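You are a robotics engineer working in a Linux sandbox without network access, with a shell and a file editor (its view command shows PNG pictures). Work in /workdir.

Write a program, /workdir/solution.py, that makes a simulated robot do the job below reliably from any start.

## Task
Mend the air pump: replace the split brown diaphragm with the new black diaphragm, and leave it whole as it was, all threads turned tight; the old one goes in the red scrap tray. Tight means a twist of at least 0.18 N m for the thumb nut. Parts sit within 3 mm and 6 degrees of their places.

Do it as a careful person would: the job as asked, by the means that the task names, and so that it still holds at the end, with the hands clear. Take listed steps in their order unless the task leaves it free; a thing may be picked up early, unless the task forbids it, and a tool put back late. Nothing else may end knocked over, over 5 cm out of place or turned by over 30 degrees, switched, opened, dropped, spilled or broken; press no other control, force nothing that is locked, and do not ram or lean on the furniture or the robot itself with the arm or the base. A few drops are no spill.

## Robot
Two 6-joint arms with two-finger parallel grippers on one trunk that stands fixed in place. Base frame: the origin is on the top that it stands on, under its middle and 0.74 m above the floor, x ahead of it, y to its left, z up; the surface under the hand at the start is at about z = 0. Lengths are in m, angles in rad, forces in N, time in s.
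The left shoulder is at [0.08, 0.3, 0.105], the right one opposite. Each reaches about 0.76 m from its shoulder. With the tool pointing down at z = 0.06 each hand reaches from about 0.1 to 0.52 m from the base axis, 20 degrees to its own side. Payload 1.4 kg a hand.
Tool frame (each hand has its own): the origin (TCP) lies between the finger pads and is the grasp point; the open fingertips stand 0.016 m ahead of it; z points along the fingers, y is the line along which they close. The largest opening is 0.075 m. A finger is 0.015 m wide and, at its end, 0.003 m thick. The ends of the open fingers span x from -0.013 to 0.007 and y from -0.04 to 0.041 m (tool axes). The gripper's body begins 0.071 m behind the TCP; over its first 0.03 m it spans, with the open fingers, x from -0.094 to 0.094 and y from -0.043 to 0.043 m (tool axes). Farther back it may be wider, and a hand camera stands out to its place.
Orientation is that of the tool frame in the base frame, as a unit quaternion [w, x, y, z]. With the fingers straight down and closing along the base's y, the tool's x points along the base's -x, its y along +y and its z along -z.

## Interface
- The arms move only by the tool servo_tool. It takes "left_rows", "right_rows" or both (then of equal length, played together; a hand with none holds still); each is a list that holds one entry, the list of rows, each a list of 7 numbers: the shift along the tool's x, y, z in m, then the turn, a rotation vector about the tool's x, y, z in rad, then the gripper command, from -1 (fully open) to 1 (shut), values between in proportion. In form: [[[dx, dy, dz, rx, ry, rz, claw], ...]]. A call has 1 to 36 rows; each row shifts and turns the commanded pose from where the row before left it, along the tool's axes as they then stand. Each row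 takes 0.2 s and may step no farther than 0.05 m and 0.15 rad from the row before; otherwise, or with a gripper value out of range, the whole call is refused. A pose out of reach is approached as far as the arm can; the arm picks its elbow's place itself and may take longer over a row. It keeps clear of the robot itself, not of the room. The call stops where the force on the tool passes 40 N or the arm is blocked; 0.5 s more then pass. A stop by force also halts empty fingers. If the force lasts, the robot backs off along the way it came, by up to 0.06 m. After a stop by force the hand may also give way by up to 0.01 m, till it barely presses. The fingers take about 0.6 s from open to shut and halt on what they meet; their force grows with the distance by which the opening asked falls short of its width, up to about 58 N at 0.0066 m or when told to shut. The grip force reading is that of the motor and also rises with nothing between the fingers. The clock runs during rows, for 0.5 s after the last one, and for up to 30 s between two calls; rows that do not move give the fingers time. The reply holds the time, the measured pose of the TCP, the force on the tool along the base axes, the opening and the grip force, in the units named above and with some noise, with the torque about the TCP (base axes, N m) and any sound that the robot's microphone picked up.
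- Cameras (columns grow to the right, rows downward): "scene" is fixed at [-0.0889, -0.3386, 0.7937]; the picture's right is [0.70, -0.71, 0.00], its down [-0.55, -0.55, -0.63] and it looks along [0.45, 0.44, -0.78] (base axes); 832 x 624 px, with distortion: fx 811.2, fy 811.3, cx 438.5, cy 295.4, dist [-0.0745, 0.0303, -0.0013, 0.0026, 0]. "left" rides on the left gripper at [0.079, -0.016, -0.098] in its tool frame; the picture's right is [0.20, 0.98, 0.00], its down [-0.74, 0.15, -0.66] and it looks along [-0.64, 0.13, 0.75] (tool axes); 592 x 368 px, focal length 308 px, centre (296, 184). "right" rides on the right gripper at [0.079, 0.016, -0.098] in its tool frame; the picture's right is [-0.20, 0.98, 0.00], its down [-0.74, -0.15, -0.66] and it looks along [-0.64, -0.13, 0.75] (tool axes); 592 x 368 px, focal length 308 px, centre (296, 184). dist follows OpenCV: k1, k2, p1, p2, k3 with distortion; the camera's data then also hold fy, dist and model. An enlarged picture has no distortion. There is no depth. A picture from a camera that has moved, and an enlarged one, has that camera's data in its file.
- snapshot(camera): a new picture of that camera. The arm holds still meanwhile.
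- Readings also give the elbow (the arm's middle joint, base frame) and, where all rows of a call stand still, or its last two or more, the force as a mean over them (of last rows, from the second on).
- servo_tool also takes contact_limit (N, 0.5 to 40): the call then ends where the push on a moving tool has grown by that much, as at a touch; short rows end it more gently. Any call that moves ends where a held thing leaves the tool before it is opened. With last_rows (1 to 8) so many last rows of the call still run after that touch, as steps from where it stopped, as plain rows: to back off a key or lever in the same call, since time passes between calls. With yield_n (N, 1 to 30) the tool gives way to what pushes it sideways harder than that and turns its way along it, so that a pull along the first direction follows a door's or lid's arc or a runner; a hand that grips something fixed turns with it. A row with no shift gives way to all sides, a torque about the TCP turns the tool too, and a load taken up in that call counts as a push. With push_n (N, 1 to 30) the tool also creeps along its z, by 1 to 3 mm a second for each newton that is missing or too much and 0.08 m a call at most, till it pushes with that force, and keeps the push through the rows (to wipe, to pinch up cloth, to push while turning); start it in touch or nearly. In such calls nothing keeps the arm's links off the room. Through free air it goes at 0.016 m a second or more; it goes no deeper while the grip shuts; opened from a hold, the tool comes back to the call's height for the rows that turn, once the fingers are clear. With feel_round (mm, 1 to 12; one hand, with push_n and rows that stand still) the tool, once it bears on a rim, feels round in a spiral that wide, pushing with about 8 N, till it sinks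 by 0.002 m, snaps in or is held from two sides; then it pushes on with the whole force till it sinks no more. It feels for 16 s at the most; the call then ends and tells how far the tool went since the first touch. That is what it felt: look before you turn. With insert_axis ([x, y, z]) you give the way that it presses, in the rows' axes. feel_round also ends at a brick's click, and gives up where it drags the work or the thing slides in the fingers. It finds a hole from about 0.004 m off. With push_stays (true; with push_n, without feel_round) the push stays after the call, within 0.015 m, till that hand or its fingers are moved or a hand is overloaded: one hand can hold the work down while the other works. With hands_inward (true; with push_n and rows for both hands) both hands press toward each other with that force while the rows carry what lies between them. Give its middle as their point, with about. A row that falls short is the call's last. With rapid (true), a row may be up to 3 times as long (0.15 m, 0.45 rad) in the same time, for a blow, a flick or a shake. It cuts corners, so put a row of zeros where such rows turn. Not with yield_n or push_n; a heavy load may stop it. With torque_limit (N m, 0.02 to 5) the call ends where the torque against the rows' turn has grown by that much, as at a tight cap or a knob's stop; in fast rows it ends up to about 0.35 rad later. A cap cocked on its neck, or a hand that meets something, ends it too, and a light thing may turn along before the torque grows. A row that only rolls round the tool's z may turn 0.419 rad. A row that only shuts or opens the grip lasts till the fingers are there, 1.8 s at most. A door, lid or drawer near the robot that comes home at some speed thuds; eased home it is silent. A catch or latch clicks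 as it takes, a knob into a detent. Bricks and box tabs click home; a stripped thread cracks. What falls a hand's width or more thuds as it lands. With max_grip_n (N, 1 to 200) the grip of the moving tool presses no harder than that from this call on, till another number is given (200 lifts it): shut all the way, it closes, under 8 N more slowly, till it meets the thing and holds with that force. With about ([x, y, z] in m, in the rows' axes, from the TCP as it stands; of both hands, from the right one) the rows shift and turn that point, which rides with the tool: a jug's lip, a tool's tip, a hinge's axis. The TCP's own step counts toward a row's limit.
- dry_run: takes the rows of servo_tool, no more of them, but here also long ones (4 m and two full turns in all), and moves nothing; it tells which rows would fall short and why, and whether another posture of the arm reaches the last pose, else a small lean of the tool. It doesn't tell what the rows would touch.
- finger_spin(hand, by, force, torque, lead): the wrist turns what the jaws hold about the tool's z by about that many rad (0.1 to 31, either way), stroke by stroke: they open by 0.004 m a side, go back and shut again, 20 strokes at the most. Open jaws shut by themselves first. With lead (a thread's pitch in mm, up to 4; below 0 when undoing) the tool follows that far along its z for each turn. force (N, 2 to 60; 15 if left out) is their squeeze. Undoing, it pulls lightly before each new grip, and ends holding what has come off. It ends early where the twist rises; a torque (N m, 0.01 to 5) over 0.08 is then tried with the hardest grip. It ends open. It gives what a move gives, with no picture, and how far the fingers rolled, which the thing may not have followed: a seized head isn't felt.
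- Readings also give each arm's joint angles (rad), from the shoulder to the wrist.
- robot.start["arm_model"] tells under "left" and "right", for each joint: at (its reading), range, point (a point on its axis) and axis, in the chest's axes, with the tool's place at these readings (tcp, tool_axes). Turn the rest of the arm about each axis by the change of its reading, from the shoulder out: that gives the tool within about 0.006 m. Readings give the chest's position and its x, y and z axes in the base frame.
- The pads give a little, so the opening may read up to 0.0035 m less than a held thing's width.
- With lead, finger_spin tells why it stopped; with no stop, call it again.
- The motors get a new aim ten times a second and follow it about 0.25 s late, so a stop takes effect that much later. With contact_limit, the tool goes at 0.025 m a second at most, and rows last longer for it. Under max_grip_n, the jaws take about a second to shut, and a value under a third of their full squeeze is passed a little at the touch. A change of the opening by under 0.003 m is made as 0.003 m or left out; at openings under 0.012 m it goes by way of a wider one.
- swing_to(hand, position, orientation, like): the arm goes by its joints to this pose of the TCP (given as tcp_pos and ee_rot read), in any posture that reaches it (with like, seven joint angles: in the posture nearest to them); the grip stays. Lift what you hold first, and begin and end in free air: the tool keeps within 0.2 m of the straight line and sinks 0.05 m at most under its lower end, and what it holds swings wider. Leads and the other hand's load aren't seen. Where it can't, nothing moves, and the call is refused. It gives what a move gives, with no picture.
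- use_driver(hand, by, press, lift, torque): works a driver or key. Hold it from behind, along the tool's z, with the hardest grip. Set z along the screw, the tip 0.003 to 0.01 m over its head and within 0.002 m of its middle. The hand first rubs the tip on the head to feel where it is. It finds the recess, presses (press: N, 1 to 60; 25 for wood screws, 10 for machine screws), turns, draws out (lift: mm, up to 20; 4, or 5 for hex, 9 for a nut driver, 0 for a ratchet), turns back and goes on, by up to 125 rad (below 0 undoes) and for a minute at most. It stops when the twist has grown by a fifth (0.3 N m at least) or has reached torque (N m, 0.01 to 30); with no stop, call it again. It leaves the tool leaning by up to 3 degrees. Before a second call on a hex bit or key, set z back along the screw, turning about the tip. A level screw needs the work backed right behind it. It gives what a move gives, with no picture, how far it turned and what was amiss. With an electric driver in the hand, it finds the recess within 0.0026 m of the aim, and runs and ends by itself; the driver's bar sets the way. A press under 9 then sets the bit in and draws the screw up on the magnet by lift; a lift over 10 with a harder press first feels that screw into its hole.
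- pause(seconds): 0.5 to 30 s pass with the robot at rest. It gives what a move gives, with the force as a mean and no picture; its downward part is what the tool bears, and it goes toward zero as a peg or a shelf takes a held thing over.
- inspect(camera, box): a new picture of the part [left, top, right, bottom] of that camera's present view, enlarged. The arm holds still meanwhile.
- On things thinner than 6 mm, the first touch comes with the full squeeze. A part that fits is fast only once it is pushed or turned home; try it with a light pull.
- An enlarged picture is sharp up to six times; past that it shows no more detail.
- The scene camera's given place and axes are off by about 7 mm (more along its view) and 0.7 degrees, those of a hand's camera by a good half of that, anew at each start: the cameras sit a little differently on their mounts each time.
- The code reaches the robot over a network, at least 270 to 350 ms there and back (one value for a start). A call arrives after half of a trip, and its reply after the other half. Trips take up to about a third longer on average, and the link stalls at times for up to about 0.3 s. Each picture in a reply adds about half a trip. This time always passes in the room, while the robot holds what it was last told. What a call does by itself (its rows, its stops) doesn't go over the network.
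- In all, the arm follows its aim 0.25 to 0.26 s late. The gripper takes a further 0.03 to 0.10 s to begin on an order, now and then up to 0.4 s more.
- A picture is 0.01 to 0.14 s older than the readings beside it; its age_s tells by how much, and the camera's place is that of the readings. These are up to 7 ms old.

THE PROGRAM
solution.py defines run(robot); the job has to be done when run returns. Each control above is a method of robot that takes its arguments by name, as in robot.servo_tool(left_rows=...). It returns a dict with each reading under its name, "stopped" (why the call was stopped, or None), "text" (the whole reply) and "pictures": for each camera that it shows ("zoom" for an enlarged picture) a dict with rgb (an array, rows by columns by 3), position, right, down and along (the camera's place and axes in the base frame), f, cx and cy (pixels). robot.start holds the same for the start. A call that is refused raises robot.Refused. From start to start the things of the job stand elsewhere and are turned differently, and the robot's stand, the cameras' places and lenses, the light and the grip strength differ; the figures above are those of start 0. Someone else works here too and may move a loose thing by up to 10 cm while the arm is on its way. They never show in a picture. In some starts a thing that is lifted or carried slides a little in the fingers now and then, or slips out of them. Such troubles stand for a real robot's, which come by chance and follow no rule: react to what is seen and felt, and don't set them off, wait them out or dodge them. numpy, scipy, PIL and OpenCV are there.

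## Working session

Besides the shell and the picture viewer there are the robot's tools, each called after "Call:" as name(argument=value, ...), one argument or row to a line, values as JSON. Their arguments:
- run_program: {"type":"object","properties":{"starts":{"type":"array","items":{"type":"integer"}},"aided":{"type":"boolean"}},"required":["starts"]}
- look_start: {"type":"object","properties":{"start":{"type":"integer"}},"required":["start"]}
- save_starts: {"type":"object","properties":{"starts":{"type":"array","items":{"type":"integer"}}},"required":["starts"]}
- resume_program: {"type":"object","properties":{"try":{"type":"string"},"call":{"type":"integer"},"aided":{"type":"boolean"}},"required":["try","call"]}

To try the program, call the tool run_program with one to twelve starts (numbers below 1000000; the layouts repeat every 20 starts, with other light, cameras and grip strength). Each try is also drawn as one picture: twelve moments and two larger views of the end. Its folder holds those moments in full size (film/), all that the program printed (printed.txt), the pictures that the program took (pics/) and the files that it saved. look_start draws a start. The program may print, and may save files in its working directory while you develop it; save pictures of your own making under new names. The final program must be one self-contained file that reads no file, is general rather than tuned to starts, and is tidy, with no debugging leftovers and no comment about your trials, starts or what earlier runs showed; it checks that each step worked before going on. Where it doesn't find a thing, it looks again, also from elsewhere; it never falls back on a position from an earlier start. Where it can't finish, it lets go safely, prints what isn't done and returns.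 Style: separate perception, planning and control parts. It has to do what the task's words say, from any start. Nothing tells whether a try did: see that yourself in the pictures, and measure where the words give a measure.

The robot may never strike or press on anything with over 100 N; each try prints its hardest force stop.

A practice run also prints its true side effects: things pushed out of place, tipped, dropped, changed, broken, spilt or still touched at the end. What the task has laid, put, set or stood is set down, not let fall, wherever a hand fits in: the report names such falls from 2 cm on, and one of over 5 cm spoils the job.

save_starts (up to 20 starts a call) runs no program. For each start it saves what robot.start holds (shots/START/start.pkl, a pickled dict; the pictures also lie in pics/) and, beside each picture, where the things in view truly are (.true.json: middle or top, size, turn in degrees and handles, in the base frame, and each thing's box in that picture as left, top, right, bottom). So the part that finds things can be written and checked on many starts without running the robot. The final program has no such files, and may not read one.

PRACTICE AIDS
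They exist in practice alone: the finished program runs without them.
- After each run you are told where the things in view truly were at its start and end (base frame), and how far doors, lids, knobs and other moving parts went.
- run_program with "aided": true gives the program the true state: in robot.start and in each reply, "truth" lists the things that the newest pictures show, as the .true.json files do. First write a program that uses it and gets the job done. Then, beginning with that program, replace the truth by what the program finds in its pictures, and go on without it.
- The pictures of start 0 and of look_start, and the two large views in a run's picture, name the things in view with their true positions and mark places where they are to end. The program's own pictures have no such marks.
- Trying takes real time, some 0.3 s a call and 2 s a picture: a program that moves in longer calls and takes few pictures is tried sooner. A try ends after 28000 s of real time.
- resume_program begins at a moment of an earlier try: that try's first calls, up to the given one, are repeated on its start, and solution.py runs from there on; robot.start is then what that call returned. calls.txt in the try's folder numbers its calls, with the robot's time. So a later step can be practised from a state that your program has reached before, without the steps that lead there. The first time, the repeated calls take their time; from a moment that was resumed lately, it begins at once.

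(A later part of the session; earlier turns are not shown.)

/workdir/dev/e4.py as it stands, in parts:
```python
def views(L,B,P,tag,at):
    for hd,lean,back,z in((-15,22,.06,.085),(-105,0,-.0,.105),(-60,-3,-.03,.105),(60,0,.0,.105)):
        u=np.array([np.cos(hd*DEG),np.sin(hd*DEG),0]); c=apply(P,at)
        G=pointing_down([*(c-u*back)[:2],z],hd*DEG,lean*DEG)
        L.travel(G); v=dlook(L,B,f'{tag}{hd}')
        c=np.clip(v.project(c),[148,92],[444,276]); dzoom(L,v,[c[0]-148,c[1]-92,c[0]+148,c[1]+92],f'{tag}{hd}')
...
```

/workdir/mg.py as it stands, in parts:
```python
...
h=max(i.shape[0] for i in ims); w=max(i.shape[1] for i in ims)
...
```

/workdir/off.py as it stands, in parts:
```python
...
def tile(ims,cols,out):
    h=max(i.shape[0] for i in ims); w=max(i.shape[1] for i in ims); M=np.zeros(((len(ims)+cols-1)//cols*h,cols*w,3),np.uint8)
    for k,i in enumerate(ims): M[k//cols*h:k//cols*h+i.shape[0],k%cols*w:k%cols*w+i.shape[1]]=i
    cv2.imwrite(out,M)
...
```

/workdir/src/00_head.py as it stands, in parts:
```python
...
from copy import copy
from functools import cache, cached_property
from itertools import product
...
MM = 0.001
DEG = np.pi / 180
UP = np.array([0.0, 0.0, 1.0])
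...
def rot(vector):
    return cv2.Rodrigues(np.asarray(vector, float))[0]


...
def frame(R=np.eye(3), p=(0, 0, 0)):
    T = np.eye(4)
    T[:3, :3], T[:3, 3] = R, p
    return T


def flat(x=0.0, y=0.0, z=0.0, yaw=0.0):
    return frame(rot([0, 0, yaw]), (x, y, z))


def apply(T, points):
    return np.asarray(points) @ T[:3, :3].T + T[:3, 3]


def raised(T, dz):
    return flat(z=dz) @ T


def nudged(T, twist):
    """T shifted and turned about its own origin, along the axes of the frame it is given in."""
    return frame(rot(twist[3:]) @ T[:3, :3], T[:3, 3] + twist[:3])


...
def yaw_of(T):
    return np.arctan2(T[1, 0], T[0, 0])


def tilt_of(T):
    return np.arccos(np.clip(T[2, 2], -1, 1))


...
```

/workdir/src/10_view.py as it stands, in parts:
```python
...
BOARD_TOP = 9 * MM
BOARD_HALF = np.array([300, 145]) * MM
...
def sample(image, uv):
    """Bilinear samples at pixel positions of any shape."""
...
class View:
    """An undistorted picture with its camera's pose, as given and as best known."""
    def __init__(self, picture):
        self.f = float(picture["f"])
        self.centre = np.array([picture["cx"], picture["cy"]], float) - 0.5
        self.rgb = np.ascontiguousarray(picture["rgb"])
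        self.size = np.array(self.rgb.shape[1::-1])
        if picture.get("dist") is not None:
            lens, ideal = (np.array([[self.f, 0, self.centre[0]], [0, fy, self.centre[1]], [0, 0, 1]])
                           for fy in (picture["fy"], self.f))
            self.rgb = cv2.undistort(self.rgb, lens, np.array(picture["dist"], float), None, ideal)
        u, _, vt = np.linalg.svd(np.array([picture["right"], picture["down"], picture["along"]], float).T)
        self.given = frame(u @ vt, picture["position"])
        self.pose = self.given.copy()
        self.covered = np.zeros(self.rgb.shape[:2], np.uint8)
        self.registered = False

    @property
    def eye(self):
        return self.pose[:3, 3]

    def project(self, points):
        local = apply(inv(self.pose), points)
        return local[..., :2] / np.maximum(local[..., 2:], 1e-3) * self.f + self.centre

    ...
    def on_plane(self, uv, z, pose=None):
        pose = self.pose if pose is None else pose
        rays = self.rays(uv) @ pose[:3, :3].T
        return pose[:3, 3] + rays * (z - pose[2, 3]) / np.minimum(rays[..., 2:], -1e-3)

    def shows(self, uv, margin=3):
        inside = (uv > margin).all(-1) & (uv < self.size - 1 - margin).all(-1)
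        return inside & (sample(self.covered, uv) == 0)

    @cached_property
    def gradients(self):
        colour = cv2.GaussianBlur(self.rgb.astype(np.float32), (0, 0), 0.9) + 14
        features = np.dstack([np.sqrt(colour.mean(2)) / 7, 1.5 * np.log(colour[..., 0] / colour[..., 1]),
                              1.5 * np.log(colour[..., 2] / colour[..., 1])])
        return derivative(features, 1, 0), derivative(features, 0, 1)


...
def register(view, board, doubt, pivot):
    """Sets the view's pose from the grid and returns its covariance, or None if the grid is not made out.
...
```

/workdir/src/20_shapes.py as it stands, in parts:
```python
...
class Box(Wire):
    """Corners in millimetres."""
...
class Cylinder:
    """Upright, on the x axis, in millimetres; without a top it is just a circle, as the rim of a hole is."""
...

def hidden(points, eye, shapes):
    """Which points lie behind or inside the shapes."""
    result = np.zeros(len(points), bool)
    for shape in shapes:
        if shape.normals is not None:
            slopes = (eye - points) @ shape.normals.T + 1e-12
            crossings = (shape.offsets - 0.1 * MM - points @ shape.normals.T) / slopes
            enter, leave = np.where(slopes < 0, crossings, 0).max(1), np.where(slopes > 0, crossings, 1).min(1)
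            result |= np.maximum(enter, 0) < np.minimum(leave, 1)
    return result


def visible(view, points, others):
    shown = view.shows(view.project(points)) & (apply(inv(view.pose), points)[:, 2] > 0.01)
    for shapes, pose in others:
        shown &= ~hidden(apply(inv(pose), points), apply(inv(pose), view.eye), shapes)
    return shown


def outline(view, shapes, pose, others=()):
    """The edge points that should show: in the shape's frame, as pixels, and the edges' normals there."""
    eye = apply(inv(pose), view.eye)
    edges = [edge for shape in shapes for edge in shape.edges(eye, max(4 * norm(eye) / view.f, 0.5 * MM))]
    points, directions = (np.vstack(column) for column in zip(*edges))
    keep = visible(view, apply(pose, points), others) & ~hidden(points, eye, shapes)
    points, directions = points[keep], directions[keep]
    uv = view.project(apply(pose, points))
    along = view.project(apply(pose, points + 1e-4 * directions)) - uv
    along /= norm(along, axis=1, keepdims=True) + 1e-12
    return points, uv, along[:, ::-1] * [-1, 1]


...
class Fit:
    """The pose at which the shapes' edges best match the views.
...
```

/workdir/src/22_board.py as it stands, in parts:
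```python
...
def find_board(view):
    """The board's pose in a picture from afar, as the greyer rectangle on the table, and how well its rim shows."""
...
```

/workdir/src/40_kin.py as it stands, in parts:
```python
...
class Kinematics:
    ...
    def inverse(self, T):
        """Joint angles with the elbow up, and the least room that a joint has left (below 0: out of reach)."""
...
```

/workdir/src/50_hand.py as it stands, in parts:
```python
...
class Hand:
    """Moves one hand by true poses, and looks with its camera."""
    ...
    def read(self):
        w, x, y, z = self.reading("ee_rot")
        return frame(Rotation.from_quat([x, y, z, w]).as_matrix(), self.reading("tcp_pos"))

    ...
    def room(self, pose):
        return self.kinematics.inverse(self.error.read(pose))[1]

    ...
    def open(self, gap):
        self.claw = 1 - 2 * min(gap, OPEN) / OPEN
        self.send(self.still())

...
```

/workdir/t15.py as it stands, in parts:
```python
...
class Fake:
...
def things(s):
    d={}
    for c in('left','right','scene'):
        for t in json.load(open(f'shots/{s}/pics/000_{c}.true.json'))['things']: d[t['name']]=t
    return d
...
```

View /workdir/start0/pics/000_scene.png

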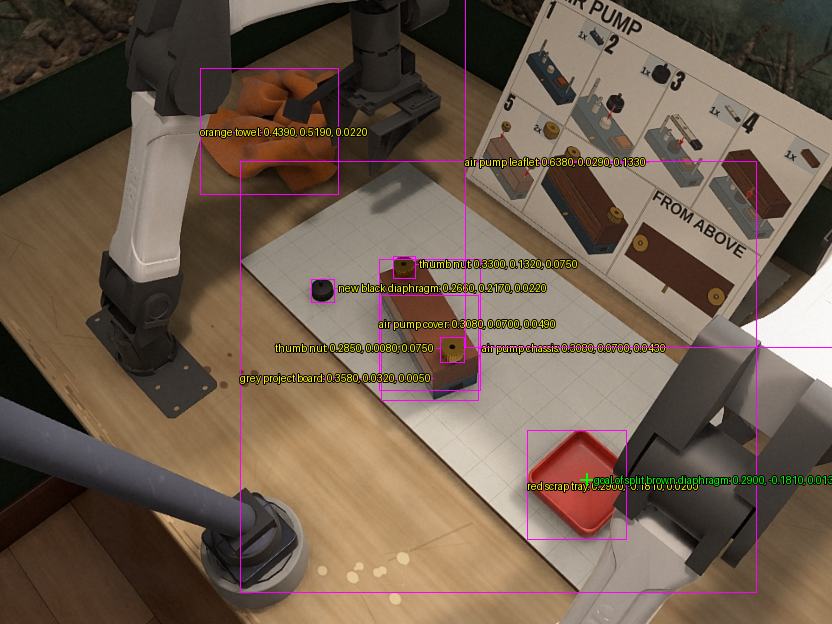

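View /workdir/runs/034_start6/pics/009_scene.png

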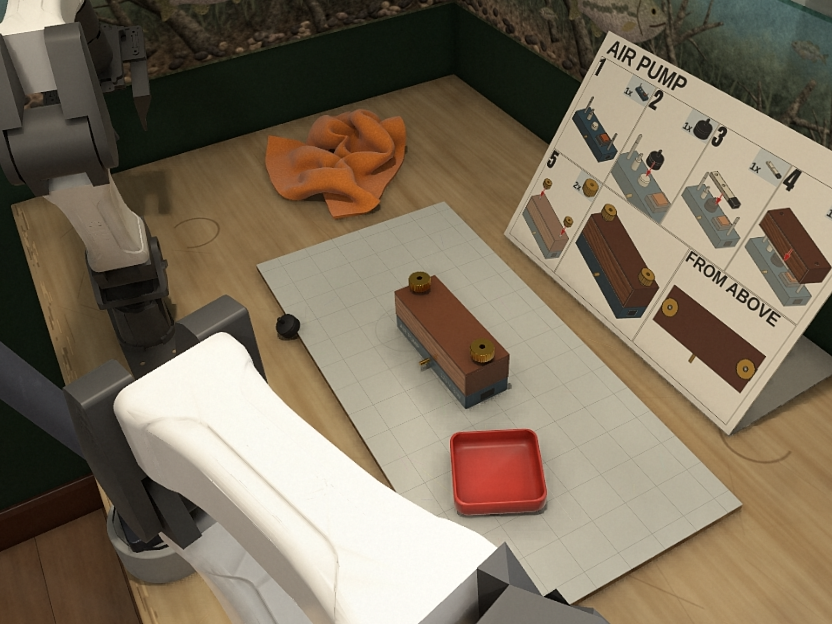

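```bash
cd /workdir && cat > t28.py <<'E'
__name__='x'
exec(open('t15.py').read())
for s in range(20):
    d=things(s); b=d['grey project board']; B=flat(*b['centre'][:2],0,b['yaw']*DEG)
    def f(n):
        t=d.get(n)
        if not t: return '--'
        p=np.array(t['centre']); q=apply(inv(B),p)
        return f"({p[0]:.3f},{p[1]:.3f}) B({q[0]*1e3:.0f},{q[1]*1e3:.0f}) y{t['yaw']:.0f} t{t.get('tilt',0):.0f}"
    print(s,f"board {b['centre'][:2]} {b['yaw']:.0f} | pump",f('air pump chassis'),'| new',f('new black diaphragm'),'| tray',f('red scrap tray'))
print({k:(v['centre'],v['size']) for k,v in things(0).items()})
E
python3 t28.py; cat runs/034_start6/printed.txt | cut -c1-400 | head -20; cat mg.py
```

```text
0 board [0.358, 0.032] -92 | pump (0.308,0.070) B(-36,-51) y-110 t0 | new (0.266,0.217) B(-182,-98) y-105 t0 | tray (0.290,-0.181) B(215,-61) y-92 t0
1 board [0.32, 0.081] -89 | pump (0.298,0.072) B(9,-22) y-58 t0 | new (0.214,0.230) B(-151,-103) y-55 t0 | tray (0.248,-0.079) B(159,-75) y4 t0
2 board [0.31, 0.101] -88 | pump (0.350,0.086) B(16,39) y-98 t0 | new (0.257,0.300) B(-201,-46) y-3 t0 | tray (0.258,-0.116) B(215,-60) y-88 t0
3 board [0.32, 0.1] -90 | pump (0.277,0.054) B(46,-43) y-70 t0 | new (0.218,0.329) B(-229,-102) y43 t0 | tray (0.260,-0.115) B(215,-60) y-90 t0
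4 board [0.309, 0.085] -93 | pump (0.281,0.032) B(54,-25) y-105 t0 | new (0.191,0.235) B(-144,-126) y-74 t0 | tray (0.238,-0.127) B(215,-60) y-93 t0
5 board [0.32, 0.1] -90 | pump (0.351,0.107) B(-7,31) y-33 t0 | new (0.163,0.250) B(-150,-157) y80 t26 | tray (0.260,-0.115) B(215,-60) y-90 t0
6 board [0.361, 0.041] -91 | pump (0.356,0.062) B(-21,-5) y-89 t0 | new (0.209,0.207) B(-163,-155) y157 t30 | tray --
7 board [0.371, 0.024] -91 | pump (0.384,0.034) B(-10,13) y-84 t0 | new (0.254,0.218) B(-192,-120) y-142 t0 | tray (0.298,-0.133) B(158,-70) y169 t0
8 board [0.355, 0.042] -95 | pump (0.382,0.085) B(-45,23) y-83 t0 | new (0.316,0.249) B(-203,-57) y62 t0 | tray (0.249,-0.103) B(154,-93) y51 t0
9 board [0.365, -0.032] -89 | pump (0.386,0.132) B(-164,24) y-109 t0 | new (0.278,0.131) B(-164,-84) y-99 t0 | tray (0.305,-0.188) B(155,-63) y21 t0
10 board [0.366, 0.053] -88 | pump (0.281,0.063) B(-13,-85) y-94 t0 | new (0.365,0.276) B(-223,7) y-116 t0 | tray (0.312,-0.163) B(214,-62) y-88 t0
11 board [0.37, -0.115] -89 | pump (0.327,-0.166) B(50,-44) y-62 t0 | new (0.190,0.050) B(-168,-177) y97 t131 | tray (0.315,-0.331) B(215,-59) y-89 t0
12 board [0.354, -0.224] -91 | pump (0.357,-0.276) B(52,4) y-61 t0 | new -- | tray (0.291,-0.438) B(215,-59) y-91 t0
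13 board [0.31, 0.101] -93 | pump (0.232,0.058) B(47,-76) y-112 t0 | new (0.144,0.306) B(-196,-177) y-122 t131 | tray (0.239,-0.111) B(215,-60) y-93 t0
14 board [0.308, 0.1] -89 | pump (0.281,0.095) B(5,-27) y-94 t0 | new (0.197,0.262) B(-164,-108) y57 t0 | tray (0.250,-0.115) B(214,-62) y-89 t0
15 board [0.32, 0.1] -90 | pump (0.284,0.029) B(71,-36) y-108 t0 | new (0.274,0.278) B(-178,-46) y-151 t0 | tray (0.260,-0.115) B(215,-60) y-90 t0
16 board [0.305, 0.074] -91 | pump (0.303,0.057) B(17,-2) y-136 t0 | new (0.237,0.281) B(-206,-72) y68 t0 | tray (0.243,-0.140) B(215,-58) y-91 t0
17 board [0.32, -0.159] -88 | pump (0.312,-0.188) B(29,-9) y-67 t0 | new (0.197,0.061) B(-224,-115) y-8 t0 | tray (0.266,-0.376) B(215,-62) y-88 t0
18 board [0.37, 0.051] -90 | pump (0.367,0.120) B(-69,-3) y-91 t0 | new (0.292,0.271) B(-220,-78) y-94 t0 | tray (0.257,-0.089) B(140,-113) y66 t0
19 board [0.313, -0.199] -88 | pump (0.314,-0.209) B(10,1) y-32 t0 | new (0.250,0.045) B(-246,-54) y38 t0 | tray (0.261,-0.416) B(215,-60) y-88 t0
0.3 0.24869680404663086 {'stopped': None, 'text': 'every row is in reach', 'every row is in reach': ''}
0.2 0.27084851264953613 {'stopped': None, 'text': 'left hand would fall short: row 12 (row 12: the arm would meet the other arm; short by 0.015 m and 0.052 rad; another posture of the arm reaches the last pose)', 'left hand would fall short': 'row 12 (row 12: the arm would meet the other arm; short by 0.015 m and 0.052 rad; another posture of the arm reaches the last pose)'}
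0.15 0.3125607967376709 {'stopped': None, 'text': 'left hand would fall short: row 11 (row 11: the arm would meet the other arm; short by 0.012 m and 0.035 rad; another posture of the arm reaches the last pose)\nright hand would fall short: row 11 (row 11: the arm would meet the other arm; short by 0.012 m and 0.035 rad; another posture of the arm reaches the last pose)', 'left hand would fall sho
0.1 0.2638866901397705 {'stopped': None, 'text': 'left hand would fall short: row 10 (row 10: the arm would meet the other arm; short by 0.013 m and 0.035 rad; another posture of the arm reaches the last pose)\nright hand would fall short: row 10 (row 10: the arm would meet the other arm; short by 0.013 m and 0.035 rad; another posture of the arm reaches the last pose)', 'left hand would fall shor
every row is in reach
0.2941400865238276 [-1.3  -0.5   2.01  1.14  1.57  0.  ]
 6.3 [113.7 492.4 170.7] [ 74.7 -25.9   0.1] F [1.3 1.2 1.4] M [-0.09  0.01 -0.03] gap 75.0 0.1 None []
0.2944585848754405 [-1.3  -0.5   2.01  1.14  1.57 -0.  ]
 10.8 [ 113.7 -492.3  170.3] [-74.4 -25.6  -0.1] F [0.4 0.8 0.4] M [ 0.02  0.   -0.04] gap 75.0 0.1 None []
.                                                                                                                                                                                                                                                                                                                                                                                                               
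import sys,cv2,numpy as np
out=sys.argv[1]; cols=int(sys.argv[2]); sc=float(sys.argv[3]); fs=sys.argv[4:]
ims=[cv2.imread(f) for f in fs]
ims=[cv2.resize(i,None,fx=sc,fy=sc,interpolation=cv2.INTER_AREA if sc<1 else cv2.INTER_CUBIC) for i in ims]
h=max(i.shape[0] for i in ims); w=max(i.shape[1] for i in ims)
rows=(len(ims)+cols-1)//cols
M=np.zeros((rows*h,cols*w,3),np.uint8)
for k,(i,f) in enumerate(zip(ims,fs)):
    i=i.copy(); p=f.split('/'); cv2.putText(i,(p[1] if p[0]=='runs' else '')+' '+p[-1][:-4],(4,14),0,0.45,(0,255,255),1)
    M[k//cols*h:k//cols*h+i.shape[0],k%cols*w:k%cols*w+i.shape[1]]=i
cv2.imwrite(out,M)Traceback (most recent call last):
  File "/workdir/t28.py", line 11, in <module>
    print({k:(v['centre'],v['size']) for k,v in things(0).items()})
              ~^^^^^^^^^^
KeyError: 'centre'
```

```bash
cd /workdir && cat > t28.py <<'E'
__name__='x'
exec(open('t15.py').read())
import collections
D=collections.defaultdict(list)
for s in range(20):
    for k,t in things(s).items():
        if 'centre' in t and not any(w in k for w in('pump c','nut','diaph','tray','board')): D[k].append((s,t['centre'],t['size']))
        elif 'centre' not in t and s==0: print(k,t)
for k,v in D.items():
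    c=np.array([x[1] for x in v]); z=np.array([x[2] for x in v]); print(k,len(v),c.min(0),c.max(0),z.max(0))
st=pickle.load(open('shots/0/start.pkl','rb')); h=Hand(Fake(st),'right'); k=h.kinematics
print(k.at,k.low,k.high); print(k.points*1e3,k.axes,k.wrist*1e3,k.tool[:3,3]*1e3,k.wrist_in_tool*1e3)
import timeit
T=h.pose
print(timeit.timeit(lambda:k.inverse(T),number=200)/200,timeit.timeit(lambda:h.room(T),number=200)/200)
E
python3 t28.py; python3 mg.py v/a.png 3 .5 shots/{1,9,11,12,13,19}/pics/000_scene.png
```

```text
scrap {'name': 'scrap', 'top': [0.29, -0.181, 0.013], 'size': [0.084, 0.084], 'yaw': -92.0}Traceback (most recent call last):
  File "/workdir/t28.py", line 7, in <module>
    if 'centre' in t and not any(w in k for w in('pump c','nut','diaph','tray','board')): D[k].append((s,t['centre'],t['size']))
                                                                                                                     ~^^^^^^^^
KeyError: 'size'
```

View /workdir/v/a.png

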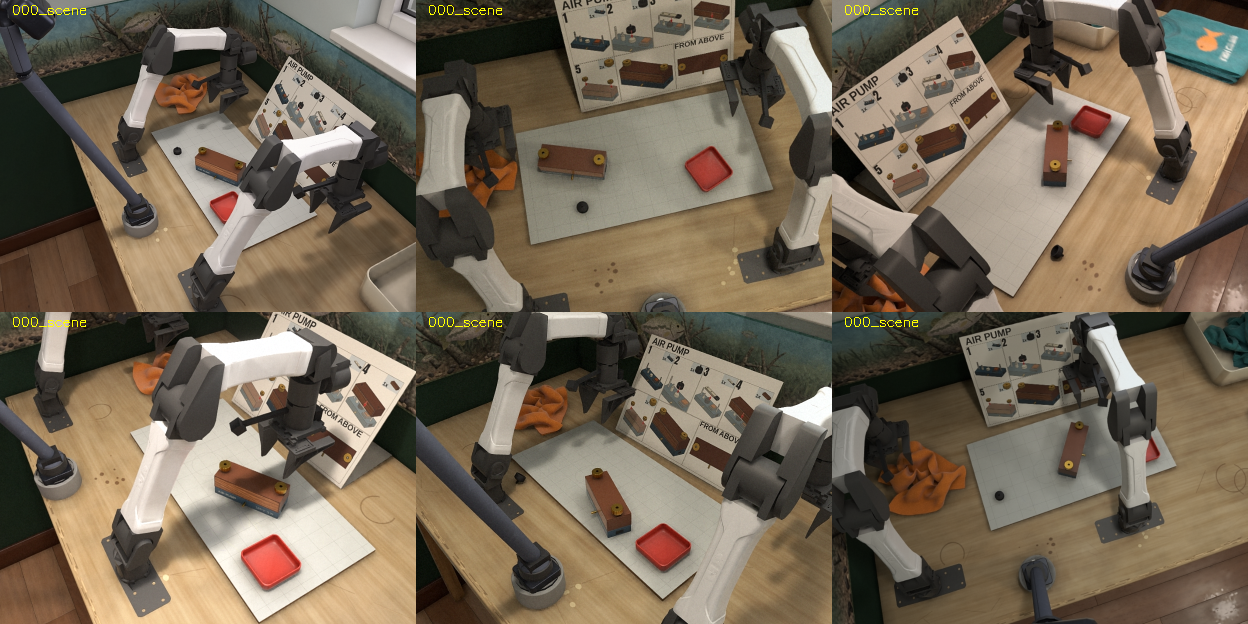

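```bash
cd /workdir && sed -i "s/if 'centre' in t and not/if 'centre' in t and 'size' in t and not/" t28.py && cat >> t28.py <<'E'
for s in range(20):
    st=pickle.load(open(f'shots/{s}/start.pkl','rb')); print(s,np.round(st['pictures']['scene']['position'],2),end='; ')
print({k:v for k,v in things(4).items() if 'size' not in v})
E
python3 t28.py
```

```text
scrap {'name': 'scrap', 'top': [0.29, -0.181, 0.013], 'size': [0.084, 0.084], 'yaw': -92.0}
air pump leaflet 20 [ 0.58 -0.18  0.13] [0.65 0.15 0.13] [0.42 0.19 0.27]
cream laundry basket 15 [ 0.54 -0.69  0.04] [ 0.59 -0.64  0.04] [0.36 0.28 0.09]
[0.01 0.46 1.27 1.45 1.57 0.01] [-2.58 -1.54  0.03 -1.54  0.03 -2.06] [3.02 2.06 3.05 1.54 3.11 2.06]
[[  60.2 -300.1   64.1]
 [  80.2 -299.9  105. ]
 [ 197.6 -299.2  341.5]
 [ 449.  -297.5  362.3]
 [ 486.1 -297.3  287.1]
 [ 445.5 -297.5  253.1]] [[ 0.    0.    1.  ]
 [-0.01  1.    0.  ]
 [-0.01  1.    0.  ]
 [-0.01  1.    0.  ]
 [-1.   -0.01  0.03]
 [-0.03  0.   -1.  ]] [ 446.63 -297.59  288.37] [ 397.3 -297.2  123.6] [ -44.02    0.04 -166.27]
0.00020543769000141765 0.00099285559499549
0 [-0.09 -0.34  0.79]; 1 [-0.14 -0.76  0.94]; 2 [-0.07 -0.49  0.74]; 3 [-0.24 -0.59  1.04]; 4 [0.08 0.02 1.  ]; 5 [-0.29 -0.72  0.92]; 6 [ 0.01 -0.51  0.7 ]; 7 [ 0.01 -0.53  0.78]; 8 [-0.25 -0.61  1.04]; 9 [0.04 0.05 0.98]; 10 [-0.12 -0.38  0.74]; 11 [-0.01  0.4   0.82]; 12 [-0.02 -0.74  0.72]; 13 [-0.21 -0.46  0.69]; 14 [0.09 0.02 1.02]; 15 [-0.1  -0.42  0.76]; 16 [-0.08 -0.34  0.83]; 17 [-0.04  0.37  0.86]; 18 [-0.16 -0.64  1.02]; 19 [-0.06 -0.03  1.  ]; {'orange towel': {'name': 'orange towel', 'centre': [0.389, 0.569, 0.022], 'corners': [[0.279, 0.634, 0.005], [0.308, 0.441, 0.005], [0.484, 0.543, 0.034], [0.405, 0.696, 0.016]], 'top_z': 0.075, 'own_corners': [[0.479, 0.58, 0.003], [0.396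, 0.669, 0.003], [0.305, 0.68, 0.022], [0.308, 0.441, 0.005]], 'lies_open': 0.3, 'box': [-8, 147, 93, 309]}, 'teal t-shirt': {'name': 'teal t-shirt', 'centre': [0.544, -0.658, 0.046], 'corners': [[0.431, -0.596, 0.007], [0.481, -0.75, 0.047], [0.653, -0.725, 0.023], [0.61, -0.511, 0.011]], 'top_z': 0.132, 'own_corners': [[0.662, -0.655, 0.007], [0.533, -0.676, 0.005], [0.63, -0.528, 0.006], [0.622, -0.722, 0.005]], 'lies_open': 0.13, 'neck': [0.428, -0.627, 0.007], 'box': [806, 46, 889, 192]}}
```

```bash
cd /workdir && cat > t29.py <<'E'
__name__='x'
exec(open('t15.py').read())
ims=[]
for s in (0,1,2,3,5,8,11,12,17,19,9,18):
    st=pickle.load(open(f'shots/{s}/start.pkl','rb')); v=View(st['pictures']['scene'])
    x,y=np.meshgrid(np.arange(.9,-.3,-.004),np.arange(1.,-1.,-.004),indexing='ij')
    uv=v.project(np.dstack([x,y,0*x])); im=sample(v.rgb,uv)[:,:,::-1].copy(); im[~v.shows(uv)]=0
    for yy in(-.8,-.6,-.3,0,.3,.6,.8): cv2.line(im,(int((1-yy)/.004),0),(int((1-yy)/.004),300),(255,255,0),1)
    for xx in(0,.3,.6): cv2.line(im,(0,int((.9-xx)/.004)),(500,int((.9-xx)/.004)),(255,255,0),1)
    cv2.putText(im,str(s),(5,20),0,.7,(0,255,255),2); ims.append(im)
tile(ims,3,'v/a.png')
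E
python3 t29.py
```

```text
(no output)
```

View /workdir/v/a.png

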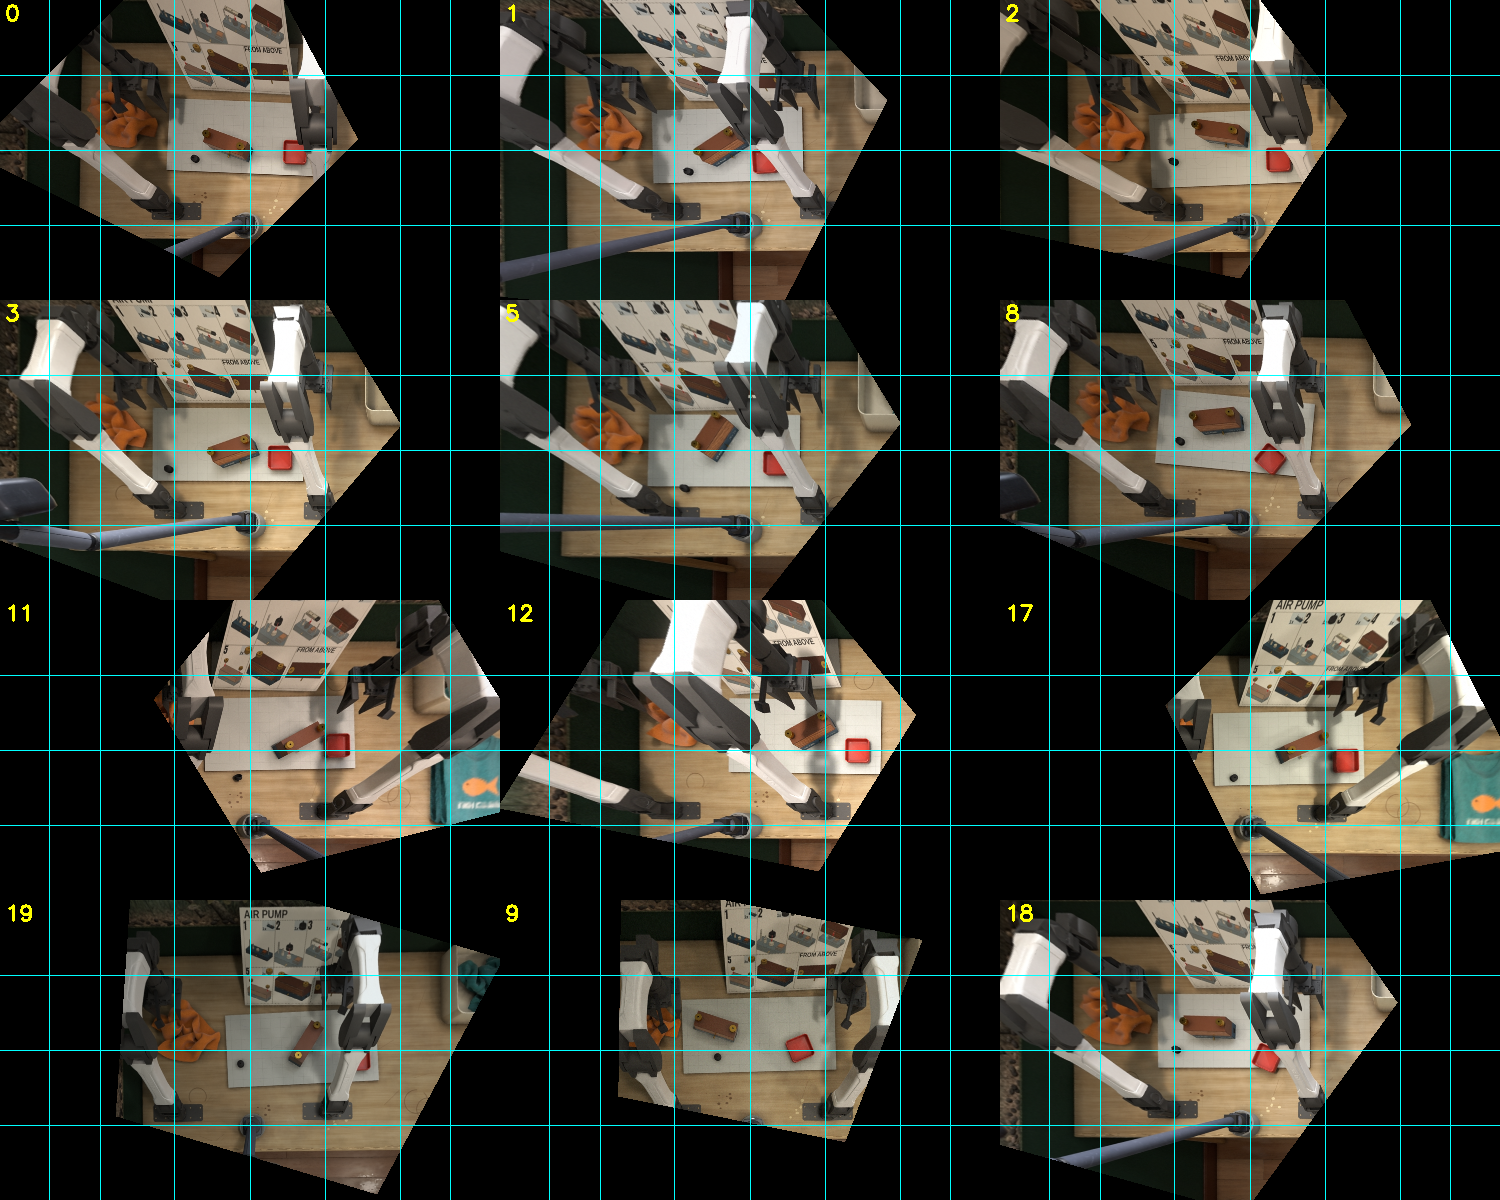

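```bash
cd /workdir
python3 - <<'E'
import re
p='src/20_shapes.py'; s=open(p).read()
old=s[s.index('def hidden('):s.index('def outline(')]
new='''class Placed:
    """A shape that is moved to a pose."""

    def __init__(self, shape, pose):
        self.shape, self.pose, self.normals = shape, pose, None
        if shape.normals is not None:
            self.normals = shape.normals @ pose[:3, :3].T
            self.offsets = shape.offsets + self.normals @ pose[:3, 3]

    def edges(self, eye, step):
        return [(apply(self.pose, points), directions @ self.pose[:3, :3].T)
                for points, directions in self.shape.edges(apply(inv(self.pose), eye), step)]


def placed(shapes, pose):
    return [Placed(shape, pose) for shape in shapes]


def edge_points(shapes, step=6 * MM):
    return np.vstack([points for shape in shapes for points, _ in shape.edges(UP, step)])


def hits(eye, rays, shapes):
    """Where each ray first meets one of the shapes, in lengths of that ray."""
    first = np.full(len(rays), np.inf)
    for shape in shapes:
        if shape.normals is not None:
            slopes = rays @ shape.normals.T + 1e-12
            crossings = (shape.offsets - 0.1 * MM - shape.normals @ eye) / slopes
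            enter = np.where(slopes < 0, crossings, 0).max(1)
            leave = np.where(slopes > 0, crossings, np.inf).min(1)
            first = np.where(enter < leave, np.minimum(first, enter), first)
    return first


'''
s=s.replace(old,new)
s=s.replace('''    keep = visible(view, apply(pose, points), others) & ~hidden(points, eye, shapes)
    points, directions = points[keep], directions[keep]
    uv = view.project(apply(pose, points))
''','''    keep = view.shows(view.project(apply(pose, points)))
    points, directions = points[keep], directions[keep]
    world = apply(pose, points)
    keep = np.minimum(hits(eye, points - eye, shapes), hits(view.eye, world - view.eye, others)) > 1
    points, directions, uv = points[keep], directions[keep], view.project(world[keep])
''')
open(p,'w').write(s)

p='src/10_view.py'; s=open(p).read()
s=s.replace('''        return local[..., :2] / np.maximum(local[..., 2:], 1e-3) * self.f + self.centre''','''        return np.clip(local[..., :2] / np.maximum(local[..., 2:], 1e-4) * self.f + self.centre, -2e4, 2e4)''')
s=s.replace('''        self.registered = False
''','''        self.registered, self.grey, self.matches = False, None, {}
''')
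s=s.replace('''    @cached_property
    def gradients''','''    def mask(self, clouds):
        """The pixels within the outline of any of these clouds of points."""
        mask = np.zeros(self.rgb.shape[:2], np.uint8)
        for cloud in clouds:
            ahead = cloud[apply(inv(self.pose), cloud)[:, 2] > 5 * MM]
            if len(ahead):
                cv2.fillConvexPoly(mask, cv2.convexHull(np.round(self.project(ahead)).astype(np.int32)), 1)
        return mask

    @cached_property
    def tones(self):
        """Brightness, red over green and blue over green, as logarithms."""
        log = np.log(cv2.GaussianBlur(self.rgb.astype(np.float32), (0, 0), 0.8) + 6)
        return np.dstack([log.mean(2), log[..., 0] - log[..., 1], log[..., 2] - log[..., 1]])

    def balance(self, board, fallback):
        """Takes the board's grey as the measure for colours."""
        spots = np.mgrid[-1:1:70j, -1:1:35j].reshape(2, -1).T * (BOARD_HALF - 0.01)
        spots = apply(board, np.c_[spots, np.full(len(spots), BOARD_TOP)])
        uv = self.project(spots)
        tones = sample(self.tones, uv[self.shows(uv)])
        self.grey = fallback
        if len(tones) > 150:
            light = tones[tones[:, 0] >= np.median(tones[:, 0])]
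            tint = np.median(light[:, 1:], axis=0)
            greys = tones[norm(tones[:, 1:] - tint, axis=1) < 0.08]
            if len(greys) > 0.3 * len(tones):
                self.grey = np.r_[np.percentile(greys[:, 0], 60), tint].astype(np.float32)

    def match(self, colour):
        """From 0 to 1, how well each pixel has a colour, which is given as the ranges of its tones over the grey."""
        if colour not in self.matches:
            low, high = np.array(colour, np.float32).T + self.grey
            within = np.minimum(self.tones - low, high - self.tones) / np.float32([0.2, 0.06, 0.06])
            self.matches[colour] = np.clip(within.min(2) + 0.5, 0, 1)
        return self.matches[colour]

    @cached_property
    def gradients''')
open(p,'w').write(s)
E
cat > src/30_parts.py <<'E'


# ======================================================================================
# Perception: the parts, in millimetres, each with its origin under its middle
# ======================================================================================

BLACK = (-5.0, -0.95), (-0.15, 0.15), (-0.16, 0.22)
BLUE = (-1.7, -0.15), (-0.5, -0.08), (0.05, 0.45)
BRASS = (-1.8, 0.3), (0.05, 0.5), (-1.8, -0.5)
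BROWN = (-1.6, -0.25), (0.22, 0.6), (-0.45, -0.04)
RED = (-1.4, 0.2), (0.45, 2.0), (-0.3, 0.25)
STEEL = (0.12, 1.5), (-0.1, 0.1), (-0.12, 0.12)
TAN = (-2.0, -0.3), (0.13, 0.48), (-0.62, -0.2)

BLOCK = [Box((-77.5, -27.7, 0), (77.5, 27.7, 21))]
STUDS = [Cylinder(x, 3, 22, 66) for x in (-66, 66)] + [Cylinder(x, 2, 67) for x in (-66, 66)]
WORKS = [Cylinder(-44, 6, 22, 38), Cylinder(-44, 2.7, 38, 48), Box((22, -19, 22), (52, 19, 30)),
         Box((27, -10, 30), (47, 10, 34))]
BOSS = [Cylinder(-12, 10.5, 22, 29.5), Cylinder(-12, 9.1, 31)]
CUP = [Cylinder(0, 13.9, 0, 12), Cylinder(0, 2.5, 12, 25), Cylinder(0, 1.5, 26)]
BAR = [Box((-50, -9, 0), (30, 9, 8)), Cylinder(-41, 3.3, 8), Cylinder(-9, 3.3, 8)]
MAGNET = [Box((30, -9, 0), (50, 9, 9))]
HOOD = [Box((-77.7, -27.9, 0), (77.7, 27.9, 35.6)), Cylinder(-66, 3.7, 36), Cylinder(66, 3.7, 36)]
KNOB = [Cylinder(0, 7.5, 0, 5), Cylinder(0, 12.4, 5, 16), Cylinder(0, 3.1, 16)]
DISH = [Box((-44.5, -44.5, 0), (44.5, 44.5, 22))]


@dataclass(eq=False)
class Kind:
    """How a part looks and how it is handled."""
    patches: dict  # its shapes by colour; the first colour is the one that is searched for
    period: float  # the turn after which it looks the same again; 0 if it is round
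    tilts: tuple = (0,)  # at which it may lie
    pinch: tuple = (0, 0, 0)  # the point between the pads
    width: float = 0
    grip: float = 0
    entry: float = 0  # the height over its seat at which its holes meet their pins
    rise: float = 0  # the height over its seat at which it is clear of the pump


NUT = Kind({BRASS: KNOB}, 0, (0, 90 * DEG, np.pi), (0, 0, 10.5 * MM), 25 * MM, 30, 9 * MM, 22 * MM)
COVER = Kind({BROWN: HOOD}, np.pi, (0,), (0, 0, 20 * MM), 56 * MM, 20, 12 * MM, 54 * MM)
LEVER = Kind({BLACK: MAGNET, STEEL: BAR}, 2 * np.pi, (0,), (15 * MM, 0, 4 * MM), 18 * MM, 20, 11 * MM, 35 * MM)
NEW = Kind({BLACK: CUP}, 0, (0, 28 * DEG, 90 * DEG, 131 * DEG), (0, 0, 6 * MM), 28 * MM, 15, 9 * MM, 35 * MM)
OLD = replace(NEW, patches={TAN: CUP})
TRAY = Kind({RED: DISH}, np.pi / 2)
CHASSIS = Kind({BLUE: BLOCK}, 2 * np.pi)


class Part:
    """A thing that lies at a pose, sits on the pump, or is in a hand; `seat` is its place on the pump."""

    def __init__(self, name, kind, seat=None):
        self.name, self.kind, self.seat = name, kind, seat
        self.pose, self.sits, self.examined = None, None, False

    @property
    def patches(self):
        return self.kind.patches

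    @property
    def shapes(self):
        return [shape for shapes in self.kind.patches.values() for shape in shapes]

    @property
    def period(self):
        return self.kind.period

    def resting(self, x, y, level, yaw, tilt=0.0):
        pose = flat(x, y, 0, yaw) @ frame(rot([0, tilt, 0]))
        return raised(pose, level - apply(pose, edge_points(self.shapes))[:, 2].min())


class Bench:
    """What is known of the board and the things on it."""

    def __init__(self, board):
        self.board = board
        self.nuts = [Part(f"thumb nut {k + 1}", NUT, flat(x * MM, 0, 58 * MM)) for k, x in enumerate((-66, 66))]
        self.cover = Part("cover", COVER, flat(z=22 * MM))
        self.lever = Part("lever", LEVER, flat(-3 * MM, 0, 38 * MM))
        self.old = Part("old diaphragm", OLD, flat(-12 * MM, 0, 22 * MM))
        self.new = Part("new diaphragm", NEW, self.old.seat)
        self.tray = Part("scrap tray", TRAY)
        self.pump = Pump(self)
        self.parts = [*self.nuts, self.cover, self.lever, self.old, self.new, self.tray, self.pump]
        for part in self.parts[:5]:
            part.sits = part.seat

    def pose_of(self, part):
        return part.pose if part.sits is None else self.pump.pose @ part.sits

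    def others(self, *parts):
        """The shapes of all other things whose places are known."""
        return [shape for other in self.parts if other not in parts and other.sits is None and other.pose is not None
                for shape in placed(other.shapes_without(parts) if other is self.pump else other.shapes, other.pose)]

    def level(self, point, part):
        """The height of what a part would lie on at this point."""
        top = 58 * MM if self.cover.sits is not None else 22 * MM
        for carrier, half, height in ((self.pump, (78, 28), top), (self.tray, (42, 42), 4 * MM)):
            if part.period == 0 and carrier.pose is not None:
                if (np.abs(apply(inv(carrier.pose), point)[:2]) < np.array(half) * MM).all():
                    return BOARD_TOP + height
        return BOARD_TOP if (np.abs(apply(inv(self.board), point)[:2]) < BOARD_HALF).all() else 0.0


class Pump(Part):
    """The chassis with whatever sits on it."""

    def __init__(self, bench):
        super().__init__("pump", CHASSIS)
        self.bench = bench

    @property
    def closed(self):
        return self.bench.cover.sits is not None

    @property
    def patches(self):
        return {BROWN: placed(HOOD, self.bench.cover.sits)} if self.closed else self.kind.patches

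    @property
    def period(self):
        return np.pi if self.closed else self.kind.period

    @property
    def shapes(self):
        return self.shapes_without(())

    def shapes_without(self, left_out):
        bench, inside = self.bench, not self.closed or self.bench.cover in left_out
        members = [part for part in bench.nuts + [bench.cover] + inside * [bench.lever, bench.old, bench.new]
                   if part.sits is not None and part not in left_out]
        return (BLOCK + STUDS + inside * WORKS + (inside and bench.old.sits is bench.new.sits is None) * BOSS
                + [shape for part in members for shape in placed(part.shapes, part.sits)])
E
cat > src/32_find.py <<'E'


# ======================================================================================
# Perception: finding the parts
# ======================================================================================

class Likeness:
    """Tells how well the pixels of a part's colours fill its outline at a pose, and end there."""

    def __init__(self, view, part, others):
        self.view, self.shapes = view, part.shapes
        self.patches = [(view.match(colour), shapes, edge_points(shapes, 12 * MM))
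                        for colour, shapes in part.patches.items()]
        self.taken = view.mask(edge_points([shape], 12 * MM) for shape in others)

    def __call__(self, pose):
        """The likeness, and the share of the part that shows."""
        view, results = self.view, []
        camera = inv(pose) @ view.pose
        for match, shapes, points in self.patches:
            uv = view.project(apply(pose, points))
            pad = 0.2 * np.ptp(uv, axis=0).min() + 1
            uv = uv.min(0) - pad + np.mgrid[0:1:26j, 0:1:26j].reshape(2, -1).T * (np.ptp(uv, axis=0) + 2 * pad)
            rays = view.rays(uv) @ camera[:3, :3].T
            depths = hits(camera[:3, 3], rays, shapes)
            inside = np.isfinite(depths) & (depths < hits(camera[:3, 3], rays, self.shapes) + 1e-6)
            coloured = sample(match, uv)
            counts = view.shows(uv, 0) & ((sample(self.taken, uv) == 0) | inside & (coloured > 0.5))
            union = np.maximum(coloured, inside)[counts].sum()
            results.append(((coloured * inside)[counts].sum() / max(union, 1), inside[counts].sum() / max(inside.sum(), 1)))
        return np.mean(results, axis=0)

    def score(self, pose):
        likeness, shown = self(pose)
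        return likeness * min(1, 0.4 + shown)

    def climb(self, pose, turning):
        """The pose nearby on the same level that is most alike."""
        best = self.score(pose)
        for size in np.array([4, 4, 2, 2, 1, 1]) * np.ptp(self.patches[0][2], axis=0).max() / 25:
            for axis, sign in product((0, 1, 5)[:2 + turning], (-1, 1)):
                trial = nudged(pose, np.eye(6)[axis] * sign * (size if axis < 2 else min(20 * size, 0.2)))
                score = self.score(trial)
                if score > best:
                    pose, best = trial, score
        return pose


class Sighting:
    """A part's pose, fitted to views from a guess, and how much speaks for it."""

    def __init__(self, views, part, guess, others, spread=None):
        if spread is None:
            spread = [3 * MM] * 3 + [0.15] * 3 if tilt_of(guess) > 0.1 else [3 * MM, 3 * MM, 0, 0, 0, 0.04]
        fit = Fit(views, part.shapes, guess, spread, others)
        self.pose, self.support, self.sigma = fit.pose, fit.support, fit.sigma
        likeness, shown = np.array([Likeness(view, part, others)(fit.pose) for view in views]).T
        self.likeness, self.shown = likeness @ shown / max(shown.sum(), 1e-6), shown.max()
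        self.score = (self.likeness + self.support) * min(1, 0.4 + self.shown) - 0.05 * (tilt_of(self.pose) > 0.2)
        self.good = self.likeness > 0.45 and self.support > 0.25 and self.shown > 0.3 and self.score > 0.9


def blobs(view, part, bench, taken):
    """The middles of the patches of a part's colour that are of about its size and lie on or near the board."""
    colour, shapes = next(iter(part.patches.items()))
    mask = cv2.morphologyEx(((view.match(colour) > 0.5) & (view.covered == 0)).astype(np.uint8),
                            cv2.MORPH_OPEN, np.ones((3, 3), np.uint8))
    _, _, stats, middles = cv2.connectedComponentsWithStats(mask)
    points, found = edge_points(shapes), []
    for area, middle in zip(stats[1:, cv2.CC_STAT_AREA], middles[1:]):
        spot = view.on_plane(middle, BOARD_TOP + points[:, 2].mean())
        x, y, _ = apply(inv(bench.board), spot)
        expected = np.ptp(points, axis=0)[:2].prod() * (view.f / norm(spot - view.eye)) ** 2
        if abs(x) < BOARD_HALF[0] + 0.12 and -0.15 - BOARD_HALF[1] < y < BOARD_HALF[1] + 0.04:
            if 0.15 < area / expected < 4:
                found.append((abs(np.log(area / expected)) + float(sample(taken, middle[None])[0]), middle))
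    return [middle for _, middle in sorted(found, key=lambda entry: entry[0])[:5]]


def guesses(view, part, bench, pixel):
    """The poses at which a part could lie with its first patch at this pixel."""
    points = edge_points(next(iter(part.patches.values())))
    centre = (points.min(0) + points.max(0)) / 2 if part.period else part.kind.pinch
    levels = BOARD_TOP + np.array([-9, 0, 4, 22, 58]) * MM
    for tilt in part.kind.tilts:
        lying = part.resting(0, 0, 0, 0, tilt)
        period = part.period or (2 * np.pi if 0 < tilt < np.pi else 0.1)
        for level in levels:
            spot = view.on_plane(pixel, level + apply(lying, centre)[2])
            if abs(bench.level(spot, part) - level) < 1 * MM:
                for yaw in np.arange(0, period, 15 * DEG if part.period else 30 * DEG):
                    pose = flat(z=level, yaw=yaw) @ lying
                    yield flat(*(spot - apply(pose, centre))[:2]) @ pose


def search(views, part, bench):
    """The best sighting of a part anywhere in the first view, judged by all views."""
    others = bench.others(part)
    judges = [Likeness(view, part, others) for view in views]
    ranked = []
    for pixel in blobs(views[0], part, bench, judges[0].taken):
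        poses = [(np.mean([judge.score(pose) for judge in judges]), pose)
                 for pose in guesses(views[0], part, bench, pixel)]
        ranked += sorted(poses, key=lambda entry: -entry[0])[:4] + [entry for entry in poses if not part.period
                                                                    and tilt_of(entry[1]) < 0.1]
    ranked = [pose for score, pose in sorted(ranked, key=lambda entry: -entry[0])[:6] if score > 0.25]
    sightings = [Sighting(views, part, judges[0].climb(pose, part.period or tilt_of(pose) > 0.1), others)
                 for pose in ranked]
    return max((sighting for sighting in sightings if sighting.good), key=lambda s: s.score, default=None)
E
sed -i 's/^from functools import cache, cached_property/from dataclasses import dataclass, replace\nfrom functools import cache, cached_property/' src/00_head.py
cat > t30.py <<'E'
__name__='x'
exec(open('t15.py').read().split('INNER=')[0])
def scene(s):
    d=things(s); st=pickle.load(open(f'shots/{s}/start.pkl','rb')); v=View(st['pictures']['scene'])
    b=d['grey project board']; B=flat(*b['centre'][:2],0,b['yaw']*DEG)
    T,sup=find_board(v); v.pose=B@inv(T)@v.pose
    register(v,B,np.diag([6*MM]*3+[.008]*3)**2,(inv(v.pose)@B[:,3])[:3]); v.balance(B,None); return v,B,d
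if len(sys.argv)>0 and sys.argv[0]=='t30.py':
  for s in range(20):
    v,B,d=scene(s); bench=Bench(B); out=f'{s:2d}'
    for part,n in((bench.pump,'air pump chassis'),(bench.tray,'red scrap tray'),(bench.new,'new black diaphragm')):
        t=time.time(); r=search([v],part,bench); t=time.time()-t; tr=d.get(n)
        if r is None: out+=f' | {part.name[:4]} none {t:.1f}s'+' '*28; continue
        part.pose=r.pose; c=apply(r.pose,[0,0,.013 if part is bench.new else 0])
        e=(c[:2]-tr['centre'][:2])*1e3 if tr else [99,99]; per=part.period/DEG or 1; ey=((yaw_of(r.pose)/DEG-tr['yaw']+per/2)%per-per/2) if tr else 0
        out+=f" | {part.name[:4]} L{r.likeness:.2f} S{r.support:.2f} v{r.shown:.1f} e{e[0]:4.0f}{e[1]:4.0f} y{ey:3.0f} t{tilt_of(r.pose)/DEG:3.0f} {t:.1f}s"
    print(out)
E
python3 t30.py
```

```text
Traceback (most recent call last):
  File "/workdir/t30.py", line 12, in <module>
    t=time.time(); r=search([v],part,bench); t=time.time()-t; tr=d.get(n)
                     ~~~~~~^^^^^^^^^^^^^^^^
  File "<string>", line 789, in search
  File "<string>", line 723, in climb
TypeError: slice indices must be integers or None or have an __index__ method
```

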